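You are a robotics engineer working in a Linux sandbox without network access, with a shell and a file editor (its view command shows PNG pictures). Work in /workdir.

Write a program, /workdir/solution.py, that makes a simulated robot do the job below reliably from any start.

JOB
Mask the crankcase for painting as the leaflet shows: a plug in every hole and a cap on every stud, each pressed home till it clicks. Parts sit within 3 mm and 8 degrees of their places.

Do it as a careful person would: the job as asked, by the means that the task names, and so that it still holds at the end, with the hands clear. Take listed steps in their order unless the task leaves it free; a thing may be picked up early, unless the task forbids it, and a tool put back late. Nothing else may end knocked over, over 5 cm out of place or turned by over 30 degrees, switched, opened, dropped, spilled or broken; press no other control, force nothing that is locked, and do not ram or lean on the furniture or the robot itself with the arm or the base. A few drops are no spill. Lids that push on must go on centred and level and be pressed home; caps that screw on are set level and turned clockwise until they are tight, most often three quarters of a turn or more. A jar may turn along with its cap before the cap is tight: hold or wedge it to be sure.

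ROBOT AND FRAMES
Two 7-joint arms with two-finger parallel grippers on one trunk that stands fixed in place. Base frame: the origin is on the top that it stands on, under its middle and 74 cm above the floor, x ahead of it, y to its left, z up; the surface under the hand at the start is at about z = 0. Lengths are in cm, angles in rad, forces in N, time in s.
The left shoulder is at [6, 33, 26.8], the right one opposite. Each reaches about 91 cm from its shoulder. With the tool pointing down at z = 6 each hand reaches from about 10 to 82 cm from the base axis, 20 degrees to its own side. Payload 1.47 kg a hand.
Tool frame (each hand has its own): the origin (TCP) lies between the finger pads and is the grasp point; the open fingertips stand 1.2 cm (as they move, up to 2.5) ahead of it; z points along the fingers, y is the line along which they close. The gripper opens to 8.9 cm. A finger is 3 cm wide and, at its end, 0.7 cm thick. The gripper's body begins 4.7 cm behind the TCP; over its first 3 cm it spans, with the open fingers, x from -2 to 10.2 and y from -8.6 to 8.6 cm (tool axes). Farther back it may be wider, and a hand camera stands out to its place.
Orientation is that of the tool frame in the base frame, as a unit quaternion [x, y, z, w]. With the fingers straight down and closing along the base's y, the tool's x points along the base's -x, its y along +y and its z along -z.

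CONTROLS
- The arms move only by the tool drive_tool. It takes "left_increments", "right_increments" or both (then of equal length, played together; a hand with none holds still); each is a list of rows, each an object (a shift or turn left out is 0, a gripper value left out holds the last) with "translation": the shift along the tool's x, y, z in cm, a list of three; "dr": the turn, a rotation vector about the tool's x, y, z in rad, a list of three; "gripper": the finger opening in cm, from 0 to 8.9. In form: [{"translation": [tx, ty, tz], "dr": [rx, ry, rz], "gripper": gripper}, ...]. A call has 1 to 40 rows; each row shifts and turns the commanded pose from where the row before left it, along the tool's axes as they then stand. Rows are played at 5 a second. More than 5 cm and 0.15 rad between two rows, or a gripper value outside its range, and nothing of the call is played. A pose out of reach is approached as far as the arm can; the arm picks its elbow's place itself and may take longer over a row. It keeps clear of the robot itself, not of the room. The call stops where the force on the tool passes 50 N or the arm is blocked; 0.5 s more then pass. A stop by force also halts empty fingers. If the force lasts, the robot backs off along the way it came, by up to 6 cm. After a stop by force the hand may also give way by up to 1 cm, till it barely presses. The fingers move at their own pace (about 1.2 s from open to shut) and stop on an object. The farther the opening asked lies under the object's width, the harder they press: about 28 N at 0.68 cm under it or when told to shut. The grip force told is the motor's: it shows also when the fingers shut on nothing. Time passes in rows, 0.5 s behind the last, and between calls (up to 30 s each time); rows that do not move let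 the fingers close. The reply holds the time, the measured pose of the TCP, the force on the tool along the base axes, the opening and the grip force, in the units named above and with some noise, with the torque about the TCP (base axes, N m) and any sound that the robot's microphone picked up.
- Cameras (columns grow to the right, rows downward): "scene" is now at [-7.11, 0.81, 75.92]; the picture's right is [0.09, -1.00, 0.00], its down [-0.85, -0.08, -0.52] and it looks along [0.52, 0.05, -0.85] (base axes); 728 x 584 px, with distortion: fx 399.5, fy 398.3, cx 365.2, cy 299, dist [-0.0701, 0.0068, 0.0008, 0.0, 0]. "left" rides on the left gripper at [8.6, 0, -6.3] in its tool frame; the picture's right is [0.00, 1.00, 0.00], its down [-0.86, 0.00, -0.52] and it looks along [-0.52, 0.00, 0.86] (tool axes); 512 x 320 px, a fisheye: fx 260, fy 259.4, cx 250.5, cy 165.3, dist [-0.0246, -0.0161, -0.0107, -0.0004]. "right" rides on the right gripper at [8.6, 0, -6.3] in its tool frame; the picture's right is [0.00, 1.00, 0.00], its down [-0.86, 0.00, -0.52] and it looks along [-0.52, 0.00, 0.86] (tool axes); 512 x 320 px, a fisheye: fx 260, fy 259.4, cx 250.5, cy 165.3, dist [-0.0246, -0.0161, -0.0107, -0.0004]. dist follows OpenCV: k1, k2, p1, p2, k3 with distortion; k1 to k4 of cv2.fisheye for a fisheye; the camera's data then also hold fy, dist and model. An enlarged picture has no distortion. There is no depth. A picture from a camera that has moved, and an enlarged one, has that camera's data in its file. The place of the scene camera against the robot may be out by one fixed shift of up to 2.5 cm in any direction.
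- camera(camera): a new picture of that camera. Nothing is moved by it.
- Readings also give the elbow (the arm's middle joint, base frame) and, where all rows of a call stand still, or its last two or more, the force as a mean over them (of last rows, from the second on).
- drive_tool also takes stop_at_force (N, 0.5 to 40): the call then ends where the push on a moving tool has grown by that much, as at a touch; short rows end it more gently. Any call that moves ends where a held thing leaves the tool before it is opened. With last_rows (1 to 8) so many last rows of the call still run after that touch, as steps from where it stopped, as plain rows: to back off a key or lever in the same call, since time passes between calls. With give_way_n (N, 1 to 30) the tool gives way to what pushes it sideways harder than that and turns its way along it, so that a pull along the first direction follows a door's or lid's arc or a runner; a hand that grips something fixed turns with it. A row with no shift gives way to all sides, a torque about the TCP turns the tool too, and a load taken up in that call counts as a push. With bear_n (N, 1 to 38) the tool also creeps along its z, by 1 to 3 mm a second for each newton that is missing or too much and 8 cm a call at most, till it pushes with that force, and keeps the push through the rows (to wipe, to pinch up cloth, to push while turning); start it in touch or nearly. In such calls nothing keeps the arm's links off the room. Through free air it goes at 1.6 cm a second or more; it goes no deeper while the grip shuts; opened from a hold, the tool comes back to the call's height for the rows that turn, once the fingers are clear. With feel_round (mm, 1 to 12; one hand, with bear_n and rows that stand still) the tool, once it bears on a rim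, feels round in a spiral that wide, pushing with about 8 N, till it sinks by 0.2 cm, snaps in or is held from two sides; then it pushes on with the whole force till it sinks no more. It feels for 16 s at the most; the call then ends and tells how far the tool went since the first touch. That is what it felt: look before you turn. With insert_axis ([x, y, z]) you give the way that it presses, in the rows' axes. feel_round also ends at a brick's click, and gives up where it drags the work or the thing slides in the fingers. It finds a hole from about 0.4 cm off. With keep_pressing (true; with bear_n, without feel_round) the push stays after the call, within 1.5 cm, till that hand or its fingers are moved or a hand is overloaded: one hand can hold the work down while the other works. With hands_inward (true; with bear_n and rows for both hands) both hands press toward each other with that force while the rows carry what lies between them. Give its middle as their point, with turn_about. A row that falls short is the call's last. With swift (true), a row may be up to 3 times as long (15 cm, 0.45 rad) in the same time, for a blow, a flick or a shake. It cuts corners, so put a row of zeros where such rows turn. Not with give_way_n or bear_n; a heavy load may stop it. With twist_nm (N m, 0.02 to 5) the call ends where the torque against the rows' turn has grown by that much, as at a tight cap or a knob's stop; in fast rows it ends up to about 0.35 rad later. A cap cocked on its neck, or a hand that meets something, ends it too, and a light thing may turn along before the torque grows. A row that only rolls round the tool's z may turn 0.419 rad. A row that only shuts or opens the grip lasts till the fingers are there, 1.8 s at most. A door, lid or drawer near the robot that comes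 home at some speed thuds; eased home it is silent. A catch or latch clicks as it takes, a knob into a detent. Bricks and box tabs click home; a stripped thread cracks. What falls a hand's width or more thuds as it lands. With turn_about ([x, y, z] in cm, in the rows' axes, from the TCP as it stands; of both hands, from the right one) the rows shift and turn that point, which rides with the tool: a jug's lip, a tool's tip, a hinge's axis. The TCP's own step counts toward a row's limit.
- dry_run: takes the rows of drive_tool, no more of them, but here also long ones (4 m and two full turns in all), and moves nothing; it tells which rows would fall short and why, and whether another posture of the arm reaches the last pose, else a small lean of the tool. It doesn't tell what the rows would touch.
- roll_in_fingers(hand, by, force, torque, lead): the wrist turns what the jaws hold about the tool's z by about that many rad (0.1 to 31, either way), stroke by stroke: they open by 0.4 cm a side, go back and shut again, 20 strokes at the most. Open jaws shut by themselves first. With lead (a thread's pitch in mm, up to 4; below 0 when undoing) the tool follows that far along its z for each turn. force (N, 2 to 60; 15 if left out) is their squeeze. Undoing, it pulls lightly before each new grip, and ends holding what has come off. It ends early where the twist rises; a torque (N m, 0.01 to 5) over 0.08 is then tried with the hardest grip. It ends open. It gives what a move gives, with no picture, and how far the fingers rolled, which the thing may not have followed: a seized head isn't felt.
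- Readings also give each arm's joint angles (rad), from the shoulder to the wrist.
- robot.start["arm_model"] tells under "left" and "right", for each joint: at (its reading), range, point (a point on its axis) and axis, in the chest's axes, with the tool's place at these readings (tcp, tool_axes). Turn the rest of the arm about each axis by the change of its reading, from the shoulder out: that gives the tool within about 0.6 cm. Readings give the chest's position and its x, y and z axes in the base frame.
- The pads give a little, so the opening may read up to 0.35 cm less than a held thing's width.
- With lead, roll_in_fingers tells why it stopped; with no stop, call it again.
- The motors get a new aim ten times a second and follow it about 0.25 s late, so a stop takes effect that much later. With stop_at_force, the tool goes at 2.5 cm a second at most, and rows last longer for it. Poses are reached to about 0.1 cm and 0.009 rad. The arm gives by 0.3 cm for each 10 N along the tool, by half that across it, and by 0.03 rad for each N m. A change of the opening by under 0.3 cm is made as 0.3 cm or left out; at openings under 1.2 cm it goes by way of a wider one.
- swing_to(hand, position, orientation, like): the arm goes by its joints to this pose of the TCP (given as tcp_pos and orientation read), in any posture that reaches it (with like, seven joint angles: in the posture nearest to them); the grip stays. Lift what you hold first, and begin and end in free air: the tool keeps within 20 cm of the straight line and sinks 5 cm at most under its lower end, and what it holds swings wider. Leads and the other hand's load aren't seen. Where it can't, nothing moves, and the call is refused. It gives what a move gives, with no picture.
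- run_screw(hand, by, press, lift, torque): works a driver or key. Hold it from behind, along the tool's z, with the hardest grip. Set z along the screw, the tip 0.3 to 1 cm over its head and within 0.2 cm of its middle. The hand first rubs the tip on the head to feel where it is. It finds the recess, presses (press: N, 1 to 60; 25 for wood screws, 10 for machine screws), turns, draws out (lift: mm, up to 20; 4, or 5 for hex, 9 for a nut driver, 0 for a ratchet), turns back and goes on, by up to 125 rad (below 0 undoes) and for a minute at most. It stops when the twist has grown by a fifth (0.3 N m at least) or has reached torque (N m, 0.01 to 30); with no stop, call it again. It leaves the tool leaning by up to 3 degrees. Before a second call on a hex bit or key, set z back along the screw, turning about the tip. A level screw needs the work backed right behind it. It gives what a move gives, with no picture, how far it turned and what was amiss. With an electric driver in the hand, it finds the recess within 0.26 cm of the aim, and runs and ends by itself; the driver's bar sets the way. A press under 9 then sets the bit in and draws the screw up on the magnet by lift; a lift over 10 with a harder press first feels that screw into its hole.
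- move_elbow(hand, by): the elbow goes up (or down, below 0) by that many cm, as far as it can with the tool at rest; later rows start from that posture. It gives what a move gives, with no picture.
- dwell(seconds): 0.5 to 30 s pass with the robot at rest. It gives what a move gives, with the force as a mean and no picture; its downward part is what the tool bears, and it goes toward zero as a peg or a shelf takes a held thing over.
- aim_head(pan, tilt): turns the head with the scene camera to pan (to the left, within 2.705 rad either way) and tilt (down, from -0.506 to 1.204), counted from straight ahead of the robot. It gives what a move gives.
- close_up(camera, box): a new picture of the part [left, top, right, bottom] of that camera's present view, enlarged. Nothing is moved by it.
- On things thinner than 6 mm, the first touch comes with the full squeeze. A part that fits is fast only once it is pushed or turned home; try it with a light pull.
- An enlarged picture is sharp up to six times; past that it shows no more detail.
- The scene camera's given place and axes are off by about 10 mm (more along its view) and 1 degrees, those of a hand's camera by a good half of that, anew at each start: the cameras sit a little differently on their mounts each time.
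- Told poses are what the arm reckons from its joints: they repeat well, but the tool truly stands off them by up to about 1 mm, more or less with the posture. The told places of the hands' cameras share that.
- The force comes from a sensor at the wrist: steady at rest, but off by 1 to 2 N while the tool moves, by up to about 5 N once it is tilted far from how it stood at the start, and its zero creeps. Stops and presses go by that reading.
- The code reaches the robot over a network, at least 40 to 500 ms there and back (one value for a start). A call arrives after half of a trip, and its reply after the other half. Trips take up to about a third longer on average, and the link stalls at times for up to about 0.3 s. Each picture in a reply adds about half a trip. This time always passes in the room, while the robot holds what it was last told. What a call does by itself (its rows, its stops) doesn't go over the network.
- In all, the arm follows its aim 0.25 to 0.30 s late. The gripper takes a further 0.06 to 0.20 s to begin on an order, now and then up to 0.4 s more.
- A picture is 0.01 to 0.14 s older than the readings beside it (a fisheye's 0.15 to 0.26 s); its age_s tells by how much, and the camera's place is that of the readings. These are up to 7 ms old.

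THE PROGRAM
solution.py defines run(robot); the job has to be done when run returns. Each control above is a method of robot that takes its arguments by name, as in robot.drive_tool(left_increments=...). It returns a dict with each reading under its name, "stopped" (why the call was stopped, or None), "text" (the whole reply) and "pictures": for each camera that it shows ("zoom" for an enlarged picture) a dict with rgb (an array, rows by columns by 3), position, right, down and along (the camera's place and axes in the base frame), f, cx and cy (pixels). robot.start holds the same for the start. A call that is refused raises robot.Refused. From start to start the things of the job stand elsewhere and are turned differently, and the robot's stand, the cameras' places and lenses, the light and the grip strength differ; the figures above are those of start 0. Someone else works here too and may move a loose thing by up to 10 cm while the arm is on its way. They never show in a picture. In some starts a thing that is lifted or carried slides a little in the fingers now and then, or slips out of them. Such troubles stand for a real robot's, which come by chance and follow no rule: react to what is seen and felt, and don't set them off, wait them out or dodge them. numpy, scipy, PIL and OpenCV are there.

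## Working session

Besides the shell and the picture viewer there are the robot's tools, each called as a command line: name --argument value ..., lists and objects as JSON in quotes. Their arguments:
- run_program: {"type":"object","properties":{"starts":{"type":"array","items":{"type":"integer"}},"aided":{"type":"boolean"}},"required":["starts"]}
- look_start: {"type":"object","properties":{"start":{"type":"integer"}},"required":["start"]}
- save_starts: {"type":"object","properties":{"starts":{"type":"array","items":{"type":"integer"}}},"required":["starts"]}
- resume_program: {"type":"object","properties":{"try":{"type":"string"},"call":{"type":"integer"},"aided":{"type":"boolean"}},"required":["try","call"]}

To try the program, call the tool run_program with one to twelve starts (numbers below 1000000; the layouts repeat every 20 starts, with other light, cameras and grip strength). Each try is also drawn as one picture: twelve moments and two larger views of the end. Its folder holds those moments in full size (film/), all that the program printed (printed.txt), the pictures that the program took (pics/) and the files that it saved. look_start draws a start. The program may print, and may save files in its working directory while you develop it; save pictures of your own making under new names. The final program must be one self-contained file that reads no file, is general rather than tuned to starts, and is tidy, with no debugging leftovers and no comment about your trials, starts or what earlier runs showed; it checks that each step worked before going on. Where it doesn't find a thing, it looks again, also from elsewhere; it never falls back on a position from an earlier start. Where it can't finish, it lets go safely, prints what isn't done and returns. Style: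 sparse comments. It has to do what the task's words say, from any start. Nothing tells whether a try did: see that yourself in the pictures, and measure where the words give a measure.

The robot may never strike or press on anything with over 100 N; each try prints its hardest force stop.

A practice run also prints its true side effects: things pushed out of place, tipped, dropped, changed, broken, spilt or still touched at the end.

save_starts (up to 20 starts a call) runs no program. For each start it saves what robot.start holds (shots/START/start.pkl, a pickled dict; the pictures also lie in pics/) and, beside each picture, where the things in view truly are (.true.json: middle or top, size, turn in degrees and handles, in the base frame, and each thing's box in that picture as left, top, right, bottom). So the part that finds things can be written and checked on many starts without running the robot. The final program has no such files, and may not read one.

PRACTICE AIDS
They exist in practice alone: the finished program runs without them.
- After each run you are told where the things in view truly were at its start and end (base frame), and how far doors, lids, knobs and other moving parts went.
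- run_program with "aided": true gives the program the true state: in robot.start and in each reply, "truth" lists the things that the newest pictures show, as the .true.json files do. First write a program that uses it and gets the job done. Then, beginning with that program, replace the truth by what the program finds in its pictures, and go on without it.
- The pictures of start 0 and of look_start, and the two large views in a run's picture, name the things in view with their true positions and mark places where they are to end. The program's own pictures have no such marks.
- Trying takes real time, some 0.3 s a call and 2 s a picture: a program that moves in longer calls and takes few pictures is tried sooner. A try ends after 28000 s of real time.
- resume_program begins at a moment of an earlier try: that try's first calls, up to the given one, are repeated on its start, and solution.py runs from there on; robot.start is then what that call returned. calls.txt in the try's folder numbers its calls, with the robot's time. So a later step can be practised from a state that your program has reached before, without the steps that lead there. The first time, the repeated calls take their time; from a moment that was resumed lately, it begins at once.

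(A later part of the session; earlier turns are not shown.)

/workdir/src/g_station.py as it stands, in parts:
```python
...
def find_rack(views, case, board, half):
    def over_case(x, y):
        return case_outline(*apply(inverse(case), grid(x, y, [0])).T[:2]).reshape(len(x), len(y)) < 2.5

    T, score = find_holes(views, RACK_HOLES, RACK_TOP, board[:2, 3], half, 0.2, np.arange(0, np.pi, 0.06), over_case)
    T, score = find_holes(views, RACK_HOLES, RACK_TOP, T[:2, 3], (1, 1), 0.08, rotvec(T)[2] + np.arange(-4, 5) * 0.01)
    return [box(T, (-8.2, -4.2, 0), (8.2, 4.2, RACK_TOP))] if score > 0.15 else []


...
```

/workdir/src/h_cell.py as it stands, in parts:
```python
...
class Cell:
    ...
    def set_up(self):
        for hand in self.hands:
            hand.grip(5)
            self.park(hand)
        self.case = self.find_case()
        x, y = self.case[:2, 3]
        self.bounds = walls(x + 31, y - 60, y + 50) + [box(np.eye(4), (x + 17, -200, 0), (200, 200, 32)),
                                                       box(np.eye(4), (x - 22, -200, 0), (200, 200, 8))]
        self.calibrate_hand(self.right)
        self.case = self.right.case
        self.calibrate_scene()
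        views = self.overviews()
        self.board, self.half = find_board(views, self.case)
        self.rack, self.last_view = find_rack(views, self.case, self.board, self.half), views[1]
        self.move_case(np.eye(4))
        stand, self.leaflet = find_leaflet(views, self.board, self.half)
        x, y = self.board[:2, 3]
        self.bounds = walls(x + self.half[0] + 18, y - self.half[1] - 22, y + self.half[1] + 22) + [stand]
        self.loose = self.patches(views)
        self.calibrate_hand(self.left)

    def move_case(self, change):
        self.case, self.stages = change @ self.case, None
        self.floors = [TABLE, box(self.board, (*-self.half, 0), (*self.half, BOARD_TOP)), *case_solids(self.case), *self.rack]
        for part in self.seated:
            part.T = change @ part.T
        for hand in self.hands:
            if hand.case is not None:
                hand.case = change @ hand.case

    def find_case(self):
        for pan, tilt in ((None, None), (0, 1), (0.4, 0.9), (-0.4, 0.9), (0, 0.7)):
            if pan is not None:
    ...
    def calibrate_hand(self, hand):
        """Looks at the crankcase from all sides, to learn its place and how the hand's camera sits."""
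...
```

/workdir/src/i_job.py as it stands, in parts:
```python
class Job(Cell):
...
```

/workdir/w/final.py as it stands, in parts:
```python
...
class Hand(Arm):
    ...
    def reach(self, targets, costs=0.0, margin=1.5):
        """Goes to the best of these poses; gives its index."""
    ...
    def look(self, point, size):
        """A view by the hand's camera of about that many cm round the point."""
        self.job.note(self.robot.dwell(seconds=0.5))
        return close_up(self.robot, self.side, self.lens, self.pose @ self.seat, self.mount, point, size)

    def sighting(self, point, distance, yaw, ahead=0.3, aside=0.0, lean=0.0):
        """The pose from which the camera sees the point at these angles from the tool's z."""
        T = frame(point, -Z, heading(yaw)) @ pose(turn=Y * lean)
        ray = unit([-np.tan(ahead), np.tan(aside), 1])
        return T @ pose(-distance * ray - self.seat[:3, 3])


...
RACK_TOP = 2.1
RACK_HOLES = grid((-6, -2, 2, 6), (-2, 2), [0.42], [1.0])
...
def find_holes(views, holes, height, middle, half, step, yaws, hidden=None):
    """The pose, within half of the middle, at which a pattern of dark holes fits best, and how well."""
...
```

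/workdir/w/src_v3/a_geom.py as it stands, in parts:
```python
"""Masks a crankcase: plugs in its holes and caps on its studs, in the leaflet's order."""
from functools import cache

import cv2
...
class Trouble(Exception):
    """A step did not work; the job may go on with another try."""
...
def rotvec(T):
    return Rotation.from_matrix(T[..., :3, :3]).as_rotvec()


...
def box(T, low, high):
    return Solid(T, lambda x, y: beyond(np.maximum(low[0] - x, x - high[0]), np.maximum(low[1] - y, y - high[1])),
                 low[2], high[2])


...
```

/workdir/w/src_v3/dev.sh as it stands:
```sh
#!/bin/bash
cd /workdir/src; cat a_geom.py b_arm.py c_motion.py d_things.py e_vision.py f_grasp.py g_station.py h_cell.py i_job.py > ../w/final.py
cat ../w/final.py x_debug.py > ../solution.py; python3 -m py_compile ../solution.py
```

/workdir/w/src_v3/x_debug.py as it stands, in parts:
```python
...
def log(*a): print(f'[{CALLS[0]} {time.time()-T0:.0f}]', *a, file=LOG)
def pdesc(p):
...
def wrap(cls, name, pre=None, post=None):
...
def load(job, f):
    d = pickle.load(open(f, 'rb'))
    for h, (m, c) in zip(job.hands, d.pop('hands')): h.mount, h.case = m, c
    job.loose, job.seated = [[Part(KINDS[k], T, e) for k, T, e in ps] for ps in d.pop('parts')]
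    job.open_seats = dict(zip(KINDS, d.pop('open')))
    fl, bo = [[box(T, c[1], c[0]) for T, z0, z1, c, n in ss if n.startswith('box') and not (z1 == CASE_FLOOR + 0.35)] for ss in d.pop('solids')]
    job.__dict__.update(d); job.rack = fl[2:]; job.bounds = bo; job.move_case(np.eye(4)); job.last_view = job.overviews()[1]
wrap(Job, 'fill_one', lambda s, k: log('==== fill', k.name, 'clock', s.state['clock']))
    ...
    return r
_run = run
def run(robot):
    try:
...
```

View /workdir/w/m.png

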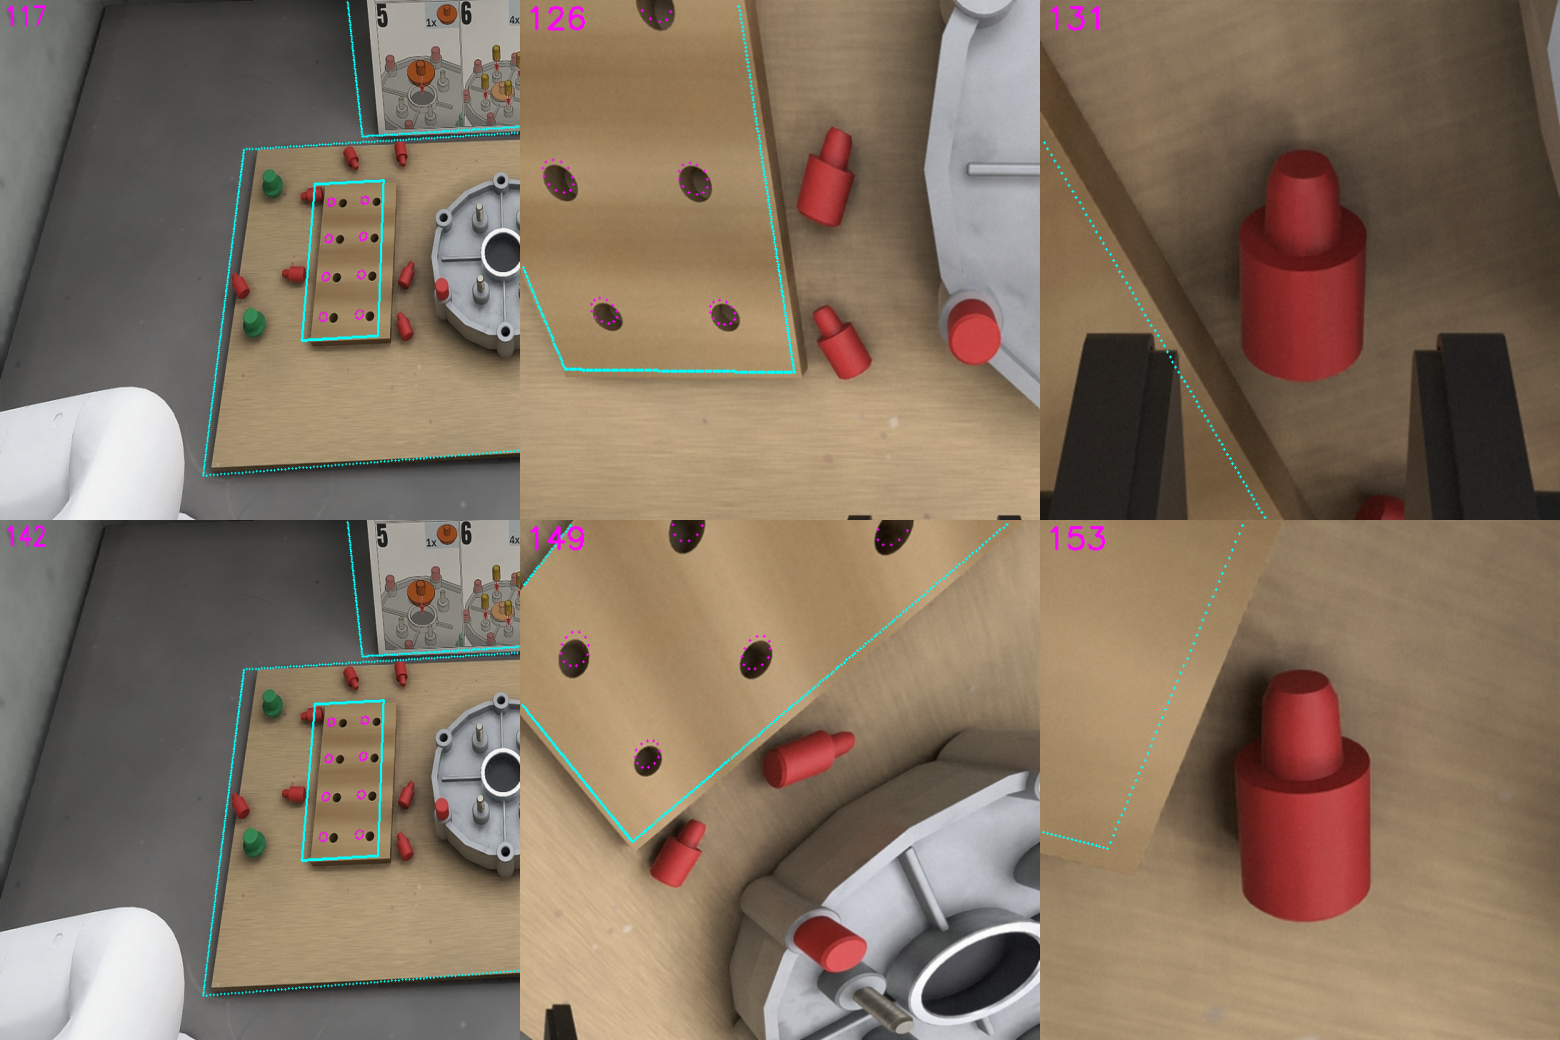

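```bash
cd /workdir/src; python3 - <<'E'
def sub(f,a,b):
    s=open(f).read(); assert s.count(a)==1,(f,a,s.count(a)); open(f,'w').write(s.replace(a,b))
sub('g_station.py',"""    T, score = find_holes(views, RACK_HOLES, RACK_TOP, board[:2, 3], half, 0.2, np.arange(0, np.pi, 0.06), over_case)
    T, score = find_holes(views, RACK_HOLES, RACK_TOP, T[:2, 3], (1, 1), 0.08, rotvec(T)[2] + np.arange(-4, 5) * 0.01)
    return [box(T, (-8.2, -4.2, 0), (8.2, 4.2, RACK_TOP))] if score > 0.15 else []
""","""    T, _ = find_holes(views, RACK_HOLES, RACK_TOP, board[:2, 3], half, 0.2, np.arange(0, np.pi, 0.06), over_case)
    return fit_rack(views, T)


def fit_rack(views, T):
    T, score = find_holes(views, RACK_HOLES, RACK_TOP, T[:2, 3], (1, 1), 0.06, rotvec(T)[2] + np.arange(-6, 7) * 0.007)
    return [box(T, (-8.15, -4.15, 0), (8.15, 4.15, RACK_TOP))] if score > 0.15 else []
""")
sub('h_cell.py',"""        self.calibrate_hand(self.left)

""","""        self.calibrate_hand(self.left)
        if self.rack:
            self.measure_rack(self.rack[0].T)

    def measure_rack(self, T):
        \"\"\"Looks straight down at the rack, which the scene camera places only roughly.\"\"\"
        point, hand = T[:3, 3] + Z * RACK_TOP, self.left if T[1, 3] > 8 else self.right
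        with suppress(Trouble):
            hand.reach([hand.sighting(point, 22, yaw, lean=0.3) for yaw in np.arange(8) * np.pi / 4])
            self.rack = fit_rack([hand.look(point, 19)], T) or self.rack
        self.move_case(np.eye(4))

""")
sub('a_geom.py',"from functools import cache\n","from contextlib import suppress\nfrom functools import cache\n")
s=open('x_debug.py').read()
s=s.replace("_run = run\n","""_fr = fit_rack
def fit_rack(views, T):
    r = _fr(views, T); log('RACK', len(views), r and (r[0].T[:3, 3], (r[0].T - T)[:3, 3], rotvec(r[0].T)[2] - rotvec(T)[2])); return r
wrap(Job, 'press', lambda s, h, p: log('PRESS', pdesc(p)), lambda s, r, t, *a: log('PRESSED', r))
_run = run
""").replace("job.__dict__.update(d);","job.__dict__.update(d); job.snaps = len(job.seated);")
open('x_debug.py','w').write(s)
E
./dev.sh
cat > /workdir/hook.py <<'E'
# test of the rare paths: unclicked part, part left in a seat, popped part
_n = [0]
_push, _finish, _secure = Job.push, Job.finish, Job.secure
def push(s, hand, unloaded, most, lowest):
    if most == 26:
        _n[0] += 1
        if _n[0] in (1, 3, 9, 11, 13, 14, 16): log('HOOK weak push', _n[0]); most = 6
    return _push(s, hand, unloaded, most, lowest)
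_done = set()
def finish(s, hand, part, place, home, clicked):
    if _n[0] in (3, 5, 11, 16, 17) and _n[0] not in _done:
        _done.add(_n[0]); log('HOOK forget', _n[0], clicked); raise Trouble('hook')
    return _finish(s, hand, part, place, home, clicked)
def secure(s):
    if len(s.seated) in (2, 17) and -len(s.seated) not in _done:
        _done.add(-len(s.seated)); s.snaps -= 1; log('HOOK pop')
    return _secure(s)
Job.push, Job.finish, Job.secure = push, finish, secure
E
```

```text
(no output)
```

run_program --starts '[21,38,26,3]'

```text
start 21: the program ran to its end; ended at 1959 s after 1478 calls; force stops 2, the hardest at 50 N; side effects: none; picture: runs/022_start21/film.png
truly, at the start (base frame, cm): small plug middle [31.8, 28.6, 1.9], turned 36.0 degrees; small plug middle [27.1, 9.9, 1.9], turned 24.0 degrees; small plug middle [41.3, 21.4, 1.9], turned 96.0 degrees; small plug middle [32.3, 9.7, 1.9], turned -24.0 degrees; small plug middle [32.8, 22.5, 1.9], turned 85.0 degrees; small plug middle [43.4, -19.4, 1.9], turned 3.0 degrees; small plug middle [45.2, 17.0, 1.9], turned -150.0 degrees; small plug middle [45.6, 10.9, 1.9], turned -166.0 degrees; medium plug middle [27.7, 26.1, 2.6], turned -45.0 degrees; medium plug middle [42.3, 26.1, 2.6], turned -132.0 degrees; large plug middle [28.5, -27.5, 2.6], turned -90.0 degrees; large plug middle [39.3, -32.1, 2.6], turned -61.0 degrees; wide plug middle [44.1, -38.8, 2.6], turned 177.0 degrees; stud cap middle [34.2, -28.2, 2.0], turned -161.0 degrees; stud cap middle [35.5, -46.0, 0.8], turned -70.0 degrees; stud cap middle [42.6, -25.2, 2.0], turned 158.0 degrees
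truly, at the end (base frame, cm): small plug middle [35.8, -19.1, 5.2], turned -39.0 degrees; small plug middle [26.4, -13.3, 5.2], turned -46.0 degrees; small plug middle [29.9, -19.1, 5.2], turned -23.0 degrees; small plug middle [39.4, -13.3, 5.2], turned -3.0 degrees; small plug middle [40.6, -1.1, 5.2], turned 93.0 degrees; small plug middle [29.0, 5.6, 5.2], turned 109.0 degrees; small plug middle [25.2, -1.1, 5.2], turned 85.0 degrees; small plug middle [36.7, 5.6, 5.2], turned 100.0 degrees; medium plug middle [29.1, -9.7, 5.3], turned -74.0 degrees; medium plug middle [35.5, -15.1, 5.3], turned 169.0 degrees; large plug middle [30.7, -14.9, 5.3], turned -75.0 degrees; large plug middle [35.1, -9.7, 5.3], turned -16.0 degrees; wide plug middle [32.9, -1.1, 5.3], turned -123.0 degrees; stud cap middle [36.5, 1.4, 6.1], turned 115.0 degrees; stud cap middle [36.5, -3.6, 6.1], turned -44.0 degrees; stud cap middle [29.3, 1.4, 6.1], turned 87.0 degrees
Trying again: the fingers did not get the small plug
Trying again: the fingers did not get the small plug
Trying again: hook
Trying again: hook
Trying again: stopped (right hand): the held thing left the tool; the commanded pose is now the measured one
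Trying again: hook
Trying again: hook
Every plug and cap is home.

start 38: the program ran to its end; ended at 2015 s after 1383 calls; force stops 2, the hardest at 50 N; side effects: none; picture: runs/022_start38/film.png
truly, at the start (base frame, cm): small plug middle [26.5, 31.3, 1.9], turned -148.0 degrees; small plug middle [42.1, 14.5, 1.9], turned 174.0 degrees; small plug middle [31.5, 33.7, 1.9], turned 12.0 degrees; small plug middle [32.0, 18.5, 2.6], turned -90.0 degrees; small plug middle [36.3, 34.9, 1.2], turned 102.0 degrees; small plug middle [43.2, 1.3, 1.9], turned -4.0 degrees; small plug middle [28.0, 27.0, 1.9], turned 164.0 degrees; small plug middle [45.8, 7.3, 1.9], turned -70.0 degrees; medium plug middle [45.9, 21.8, 2.6], turned -157.0 degrees; medium plug middle [43.4, 27.6, 2.6], turned -19.0 degrees; large plug middle [36.2, -18.8, 2.6], turned 103.0 degrees; large plug middle [30.8, -37.0, 2.6], turned -80.0 degrees; wide plug middle [30.0, -27.9, 2.6], turned 89.0 degrees; stud cap middle [43.5, -10.1, 2.0], turned 123.0 degrees; stud cap middle [43.1, -39.0, 1.4], turned -90.0 degrees; stud cap middle [46.8, -11.8, 2.0], turned -85.0 degrees
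truly, at the end (base frame, cm): small plug middle [39.3, -8.8, 5.2], turned -116.0 degrees; small plug middle [36.6, 10.1, 5.2], turned 77.0 degrees; small plug middle [25.1, 3.4, 5.2], turned 64.0 degrees; small plug middle [40.5, 3.4, 5.2], turned -100.0 degrees; small plug middle [26.3, -8.8, 5.2], turned -26.0 degrees; small plug middle [35.7, -14.6, 5.2], turned -19.0 degrees; small plug middle [28.9, 10.1, 5.2], turned 27.0 degrees; small plug middle [29.8, -14.6, 5.2], turned -26.0 degrees; medium plug middle [29.0, -5.2, 5.3], turned 158.0 degrees; medium plug middle [35.4, -10.6, 5.3], turned -79.0 degrees; large plug middle [35.0, -5.2, 5.3], turned 118.0 degrees; large plug middle [30.6, -10.4, 5.3], turned -4.0 degrees; wide plug middle [32.8, 3.4, 5.3], turned 132.0 degrees; stud cap middle [29.2, 0.8, 6.2], turned 151.0 degrees; stud cap middle [36.4, 5.9, 6.1], turned -28.0 degrees; stud cap middle [29.2, 5.9, 6.1], turned 66.0 degrees
Trying again: hook
Trying again: hook
Trying again: hook
Trying again: the wide plug does not find its seat
Trying again: hook
Every plug and cap is home.

start 26: the program ran to its end; ended at 2331 s after 1475 calls; force stops 1, the hardest at 50 N; side effects: none; picture: runs/022_start26/film.png
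truly, at the start (base frame, cm): small plug middle [53.2, 31.5, 1.2], turned 0.0 degrees; small plug middle [43.8, 14.7, 1.9], turned 68.0 degrees; small plug middle [37.8, 33.1, 1.9], turned -130.0 degrees; small plug middle [49.1, 18.7, 1.9], turned -160.0 degrees; small plug middle [41.8, 26.3, 1.9], turned -10.0 degrees; small plug middle [49.9, 9.6, 1.9], turned -10.0 degrees; small plug middle [46.1, 26.3, 1.9], turned -102.0 degrees; small plug middle [36.4, 14.1, 1.9], turned -119.0 degrees; medium plug middle [35.1, 28.5, 2.6], turned 18.0 degrees; medium plug middle [31.7, 36.3, 1.1], turned -176.0 degrees; large plug middle [35.3, -20.7, 2.6], turned -179.0 degrees; large plug middle [40.6, -35.1, 2.6], turned 107.0 degrees; wide plug middle [42.1, -42.8, 1.4], turned 14.0 degrees; stud cap middle [48.7, -19.4, 2.0], turned -178.0 degrees; stud cap middle [49.0, -26.0, 2.0], turned 170.0 degrees; stud cap middle [49.3, -11.1, 2.0], turned -178.0 degrees
truly, at the end (base frame, cm): small plug middle [30.2, 4.0, 5.2], turned -70.0 degrees; small plug middle [34.1, 10.6, 5.2], turned 125.0 degrees; small plug middle [35.0, -14.0, 5.2], turned -24.0 degrees; small plug middle [45.6, 4.0, 5.2], turned 117.0 degrees; small plug middle [44.4, -8.2, 5.2], turned 121.0 degrees; small plug middle [40.9, -14.0, 5.2], turned -16.0 degrees; small plug middle [31.4, -8.2, 5.2], turned 10.0 degrees; small plug middle [41.8, 10.6, 5.2], turned 45.0 degrees; medium plug middle [34.1, -4.6, 5.3], turned -30.0 degrees; medium plug middle [40.5, -10.0, 5.3], turned 28.0 degrees; large plug middle [40.1, -4.6, 5.3], turned -149.0 degrees; large plug middle [35.7, -9.8, 5.3], turned 152.0 degrees; wide plug middle [37.9, 4.0, 5.3], turned 74.0 degrees; stud cap middle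 [34.3, 6.5, 6.1], turned 176.0 degrees; stud cap middle [34.3, 1.5, 6.1], turned 136.0 degrees; stud cap middle [41.5, 6.5, 6.1], turned -15.0 degrees
Trying again: hook
Trying again: the fingers did not get the small plug
Trying again: hook
Trying again: the fingers did not get the small plug
Trying again: stopped (right hand): the held thing left the tool; the commanded pose is now the measured one
Trying again: hook
Trying again: hook
Every plug and cap is home.

start 3: the program ran to its end; ended at 4247 s after 3461 calls; force stops 5, the hardest at 50 N; side effects: none; picture: runs/022_start3/film.png
truly, at the start (base frame, cm): small plug middle [26.9, 32.6, 1.9], turned -15.0 degrees; small plug middle [38.4, 15.0, 1.9], turned -38.0 degrees; small plug middle [47.2, 29.3, 1.9], turned 148.0 degrees; small plug middle [32.0, 18.5, 2.6], turned -90.0 degrees; small plug middle [42.8, 26.8, 1.9], turned -79.0 degrees; small plug middle [26.8, 15.4, 1.9], turned -53.0 degrees; small plug middle [39.0, 29.6, 1.9], turned 25.0 degrees; small plug middle [45.5, -8.5, 1.9], turned -75.0 degrees; medium plug middle [30.6, 30.4, 2.6], turned -70.0 degrees; medium plug middle [45.0, 33.3, 2.6], turned -121.0 degrees; large plug middle [30.8, -19.3, 2.6], turned -146.0 degrees; large plug middle [41.0, -26.3, 2.6], turned -85.0 degrees; wide plug middle [31.1, -39.7, 2.0], turned -15.0 degrees; stud cap middle [45.6, -12.2, 2.0], turned -142.0 degrees; stud cap middle [38.2, -31.1, 2.0], turned 39.0 degrees; stud cap middle [46.8, -3.7, 2.0], turned -132.0 degrees
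truly, at the end (base frame, cm): small plug middle [28.0, -6.6, 5.2], turned -22.0 degrees; small plug middle [31.5, -12.4, 5.2], turned -22.0 degrees; small plug middle [41.0, -6.6, 5.2], turned 75.0 degrees; small plug middle [26.7, 5.6, 5.2], turned -121.0 degrees; small plug middle [38.3, 12.3, 5.2], turned 154.0 degrees; small plug middle [30.6, 12.3, 5.2], turned 30.0 degrees; small plug middle [42.1, 5.6, 5.2], turned 100.0 degrees; small plug middle [37.4, -12.4, 5.2], turned -33.0 degrees; medium plug middle [30.7, -3.0, 5.3], turned -132.0 degrees; medium plug middle [37.1, -8.4, 5.3], turned 178.0 degrees; large plug middle [32.3, -8.2, 5.3], turned -131.0 degrees; large plug middle [36.7, -3.0, 5.3], turned -41.0 degrees; wide plug middle [34.4, 5.6, 5.3], turned 76.0 degrees; stud cap middle [38.1, 8.1, 6.1], turned -40.0 degrees; stud cap middle [30.8, 3.1, 6.1], turned 69.0 degrees; stud cap middle [30.8, 8.1, 6.1], turned 85.0 degrees
Trying again: hook
Trying again: hook
Trying again: hook
Trying again: hook
Trying again: hook
Trying again: out of reach
Trying again: out of reach
Trying again: out of reach
Trying again: out of reach
Trying again: out of reach
Trying again: out of reach
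Trying again: out of reach
Trying again: out of reach
Trying again: out of reach
Trying again: out of reach
Trying again: out of reach
Trying again: out of reach
Trying again: out of reach
Trying again: out of reach
Not fitted: 1 x stud cap
```

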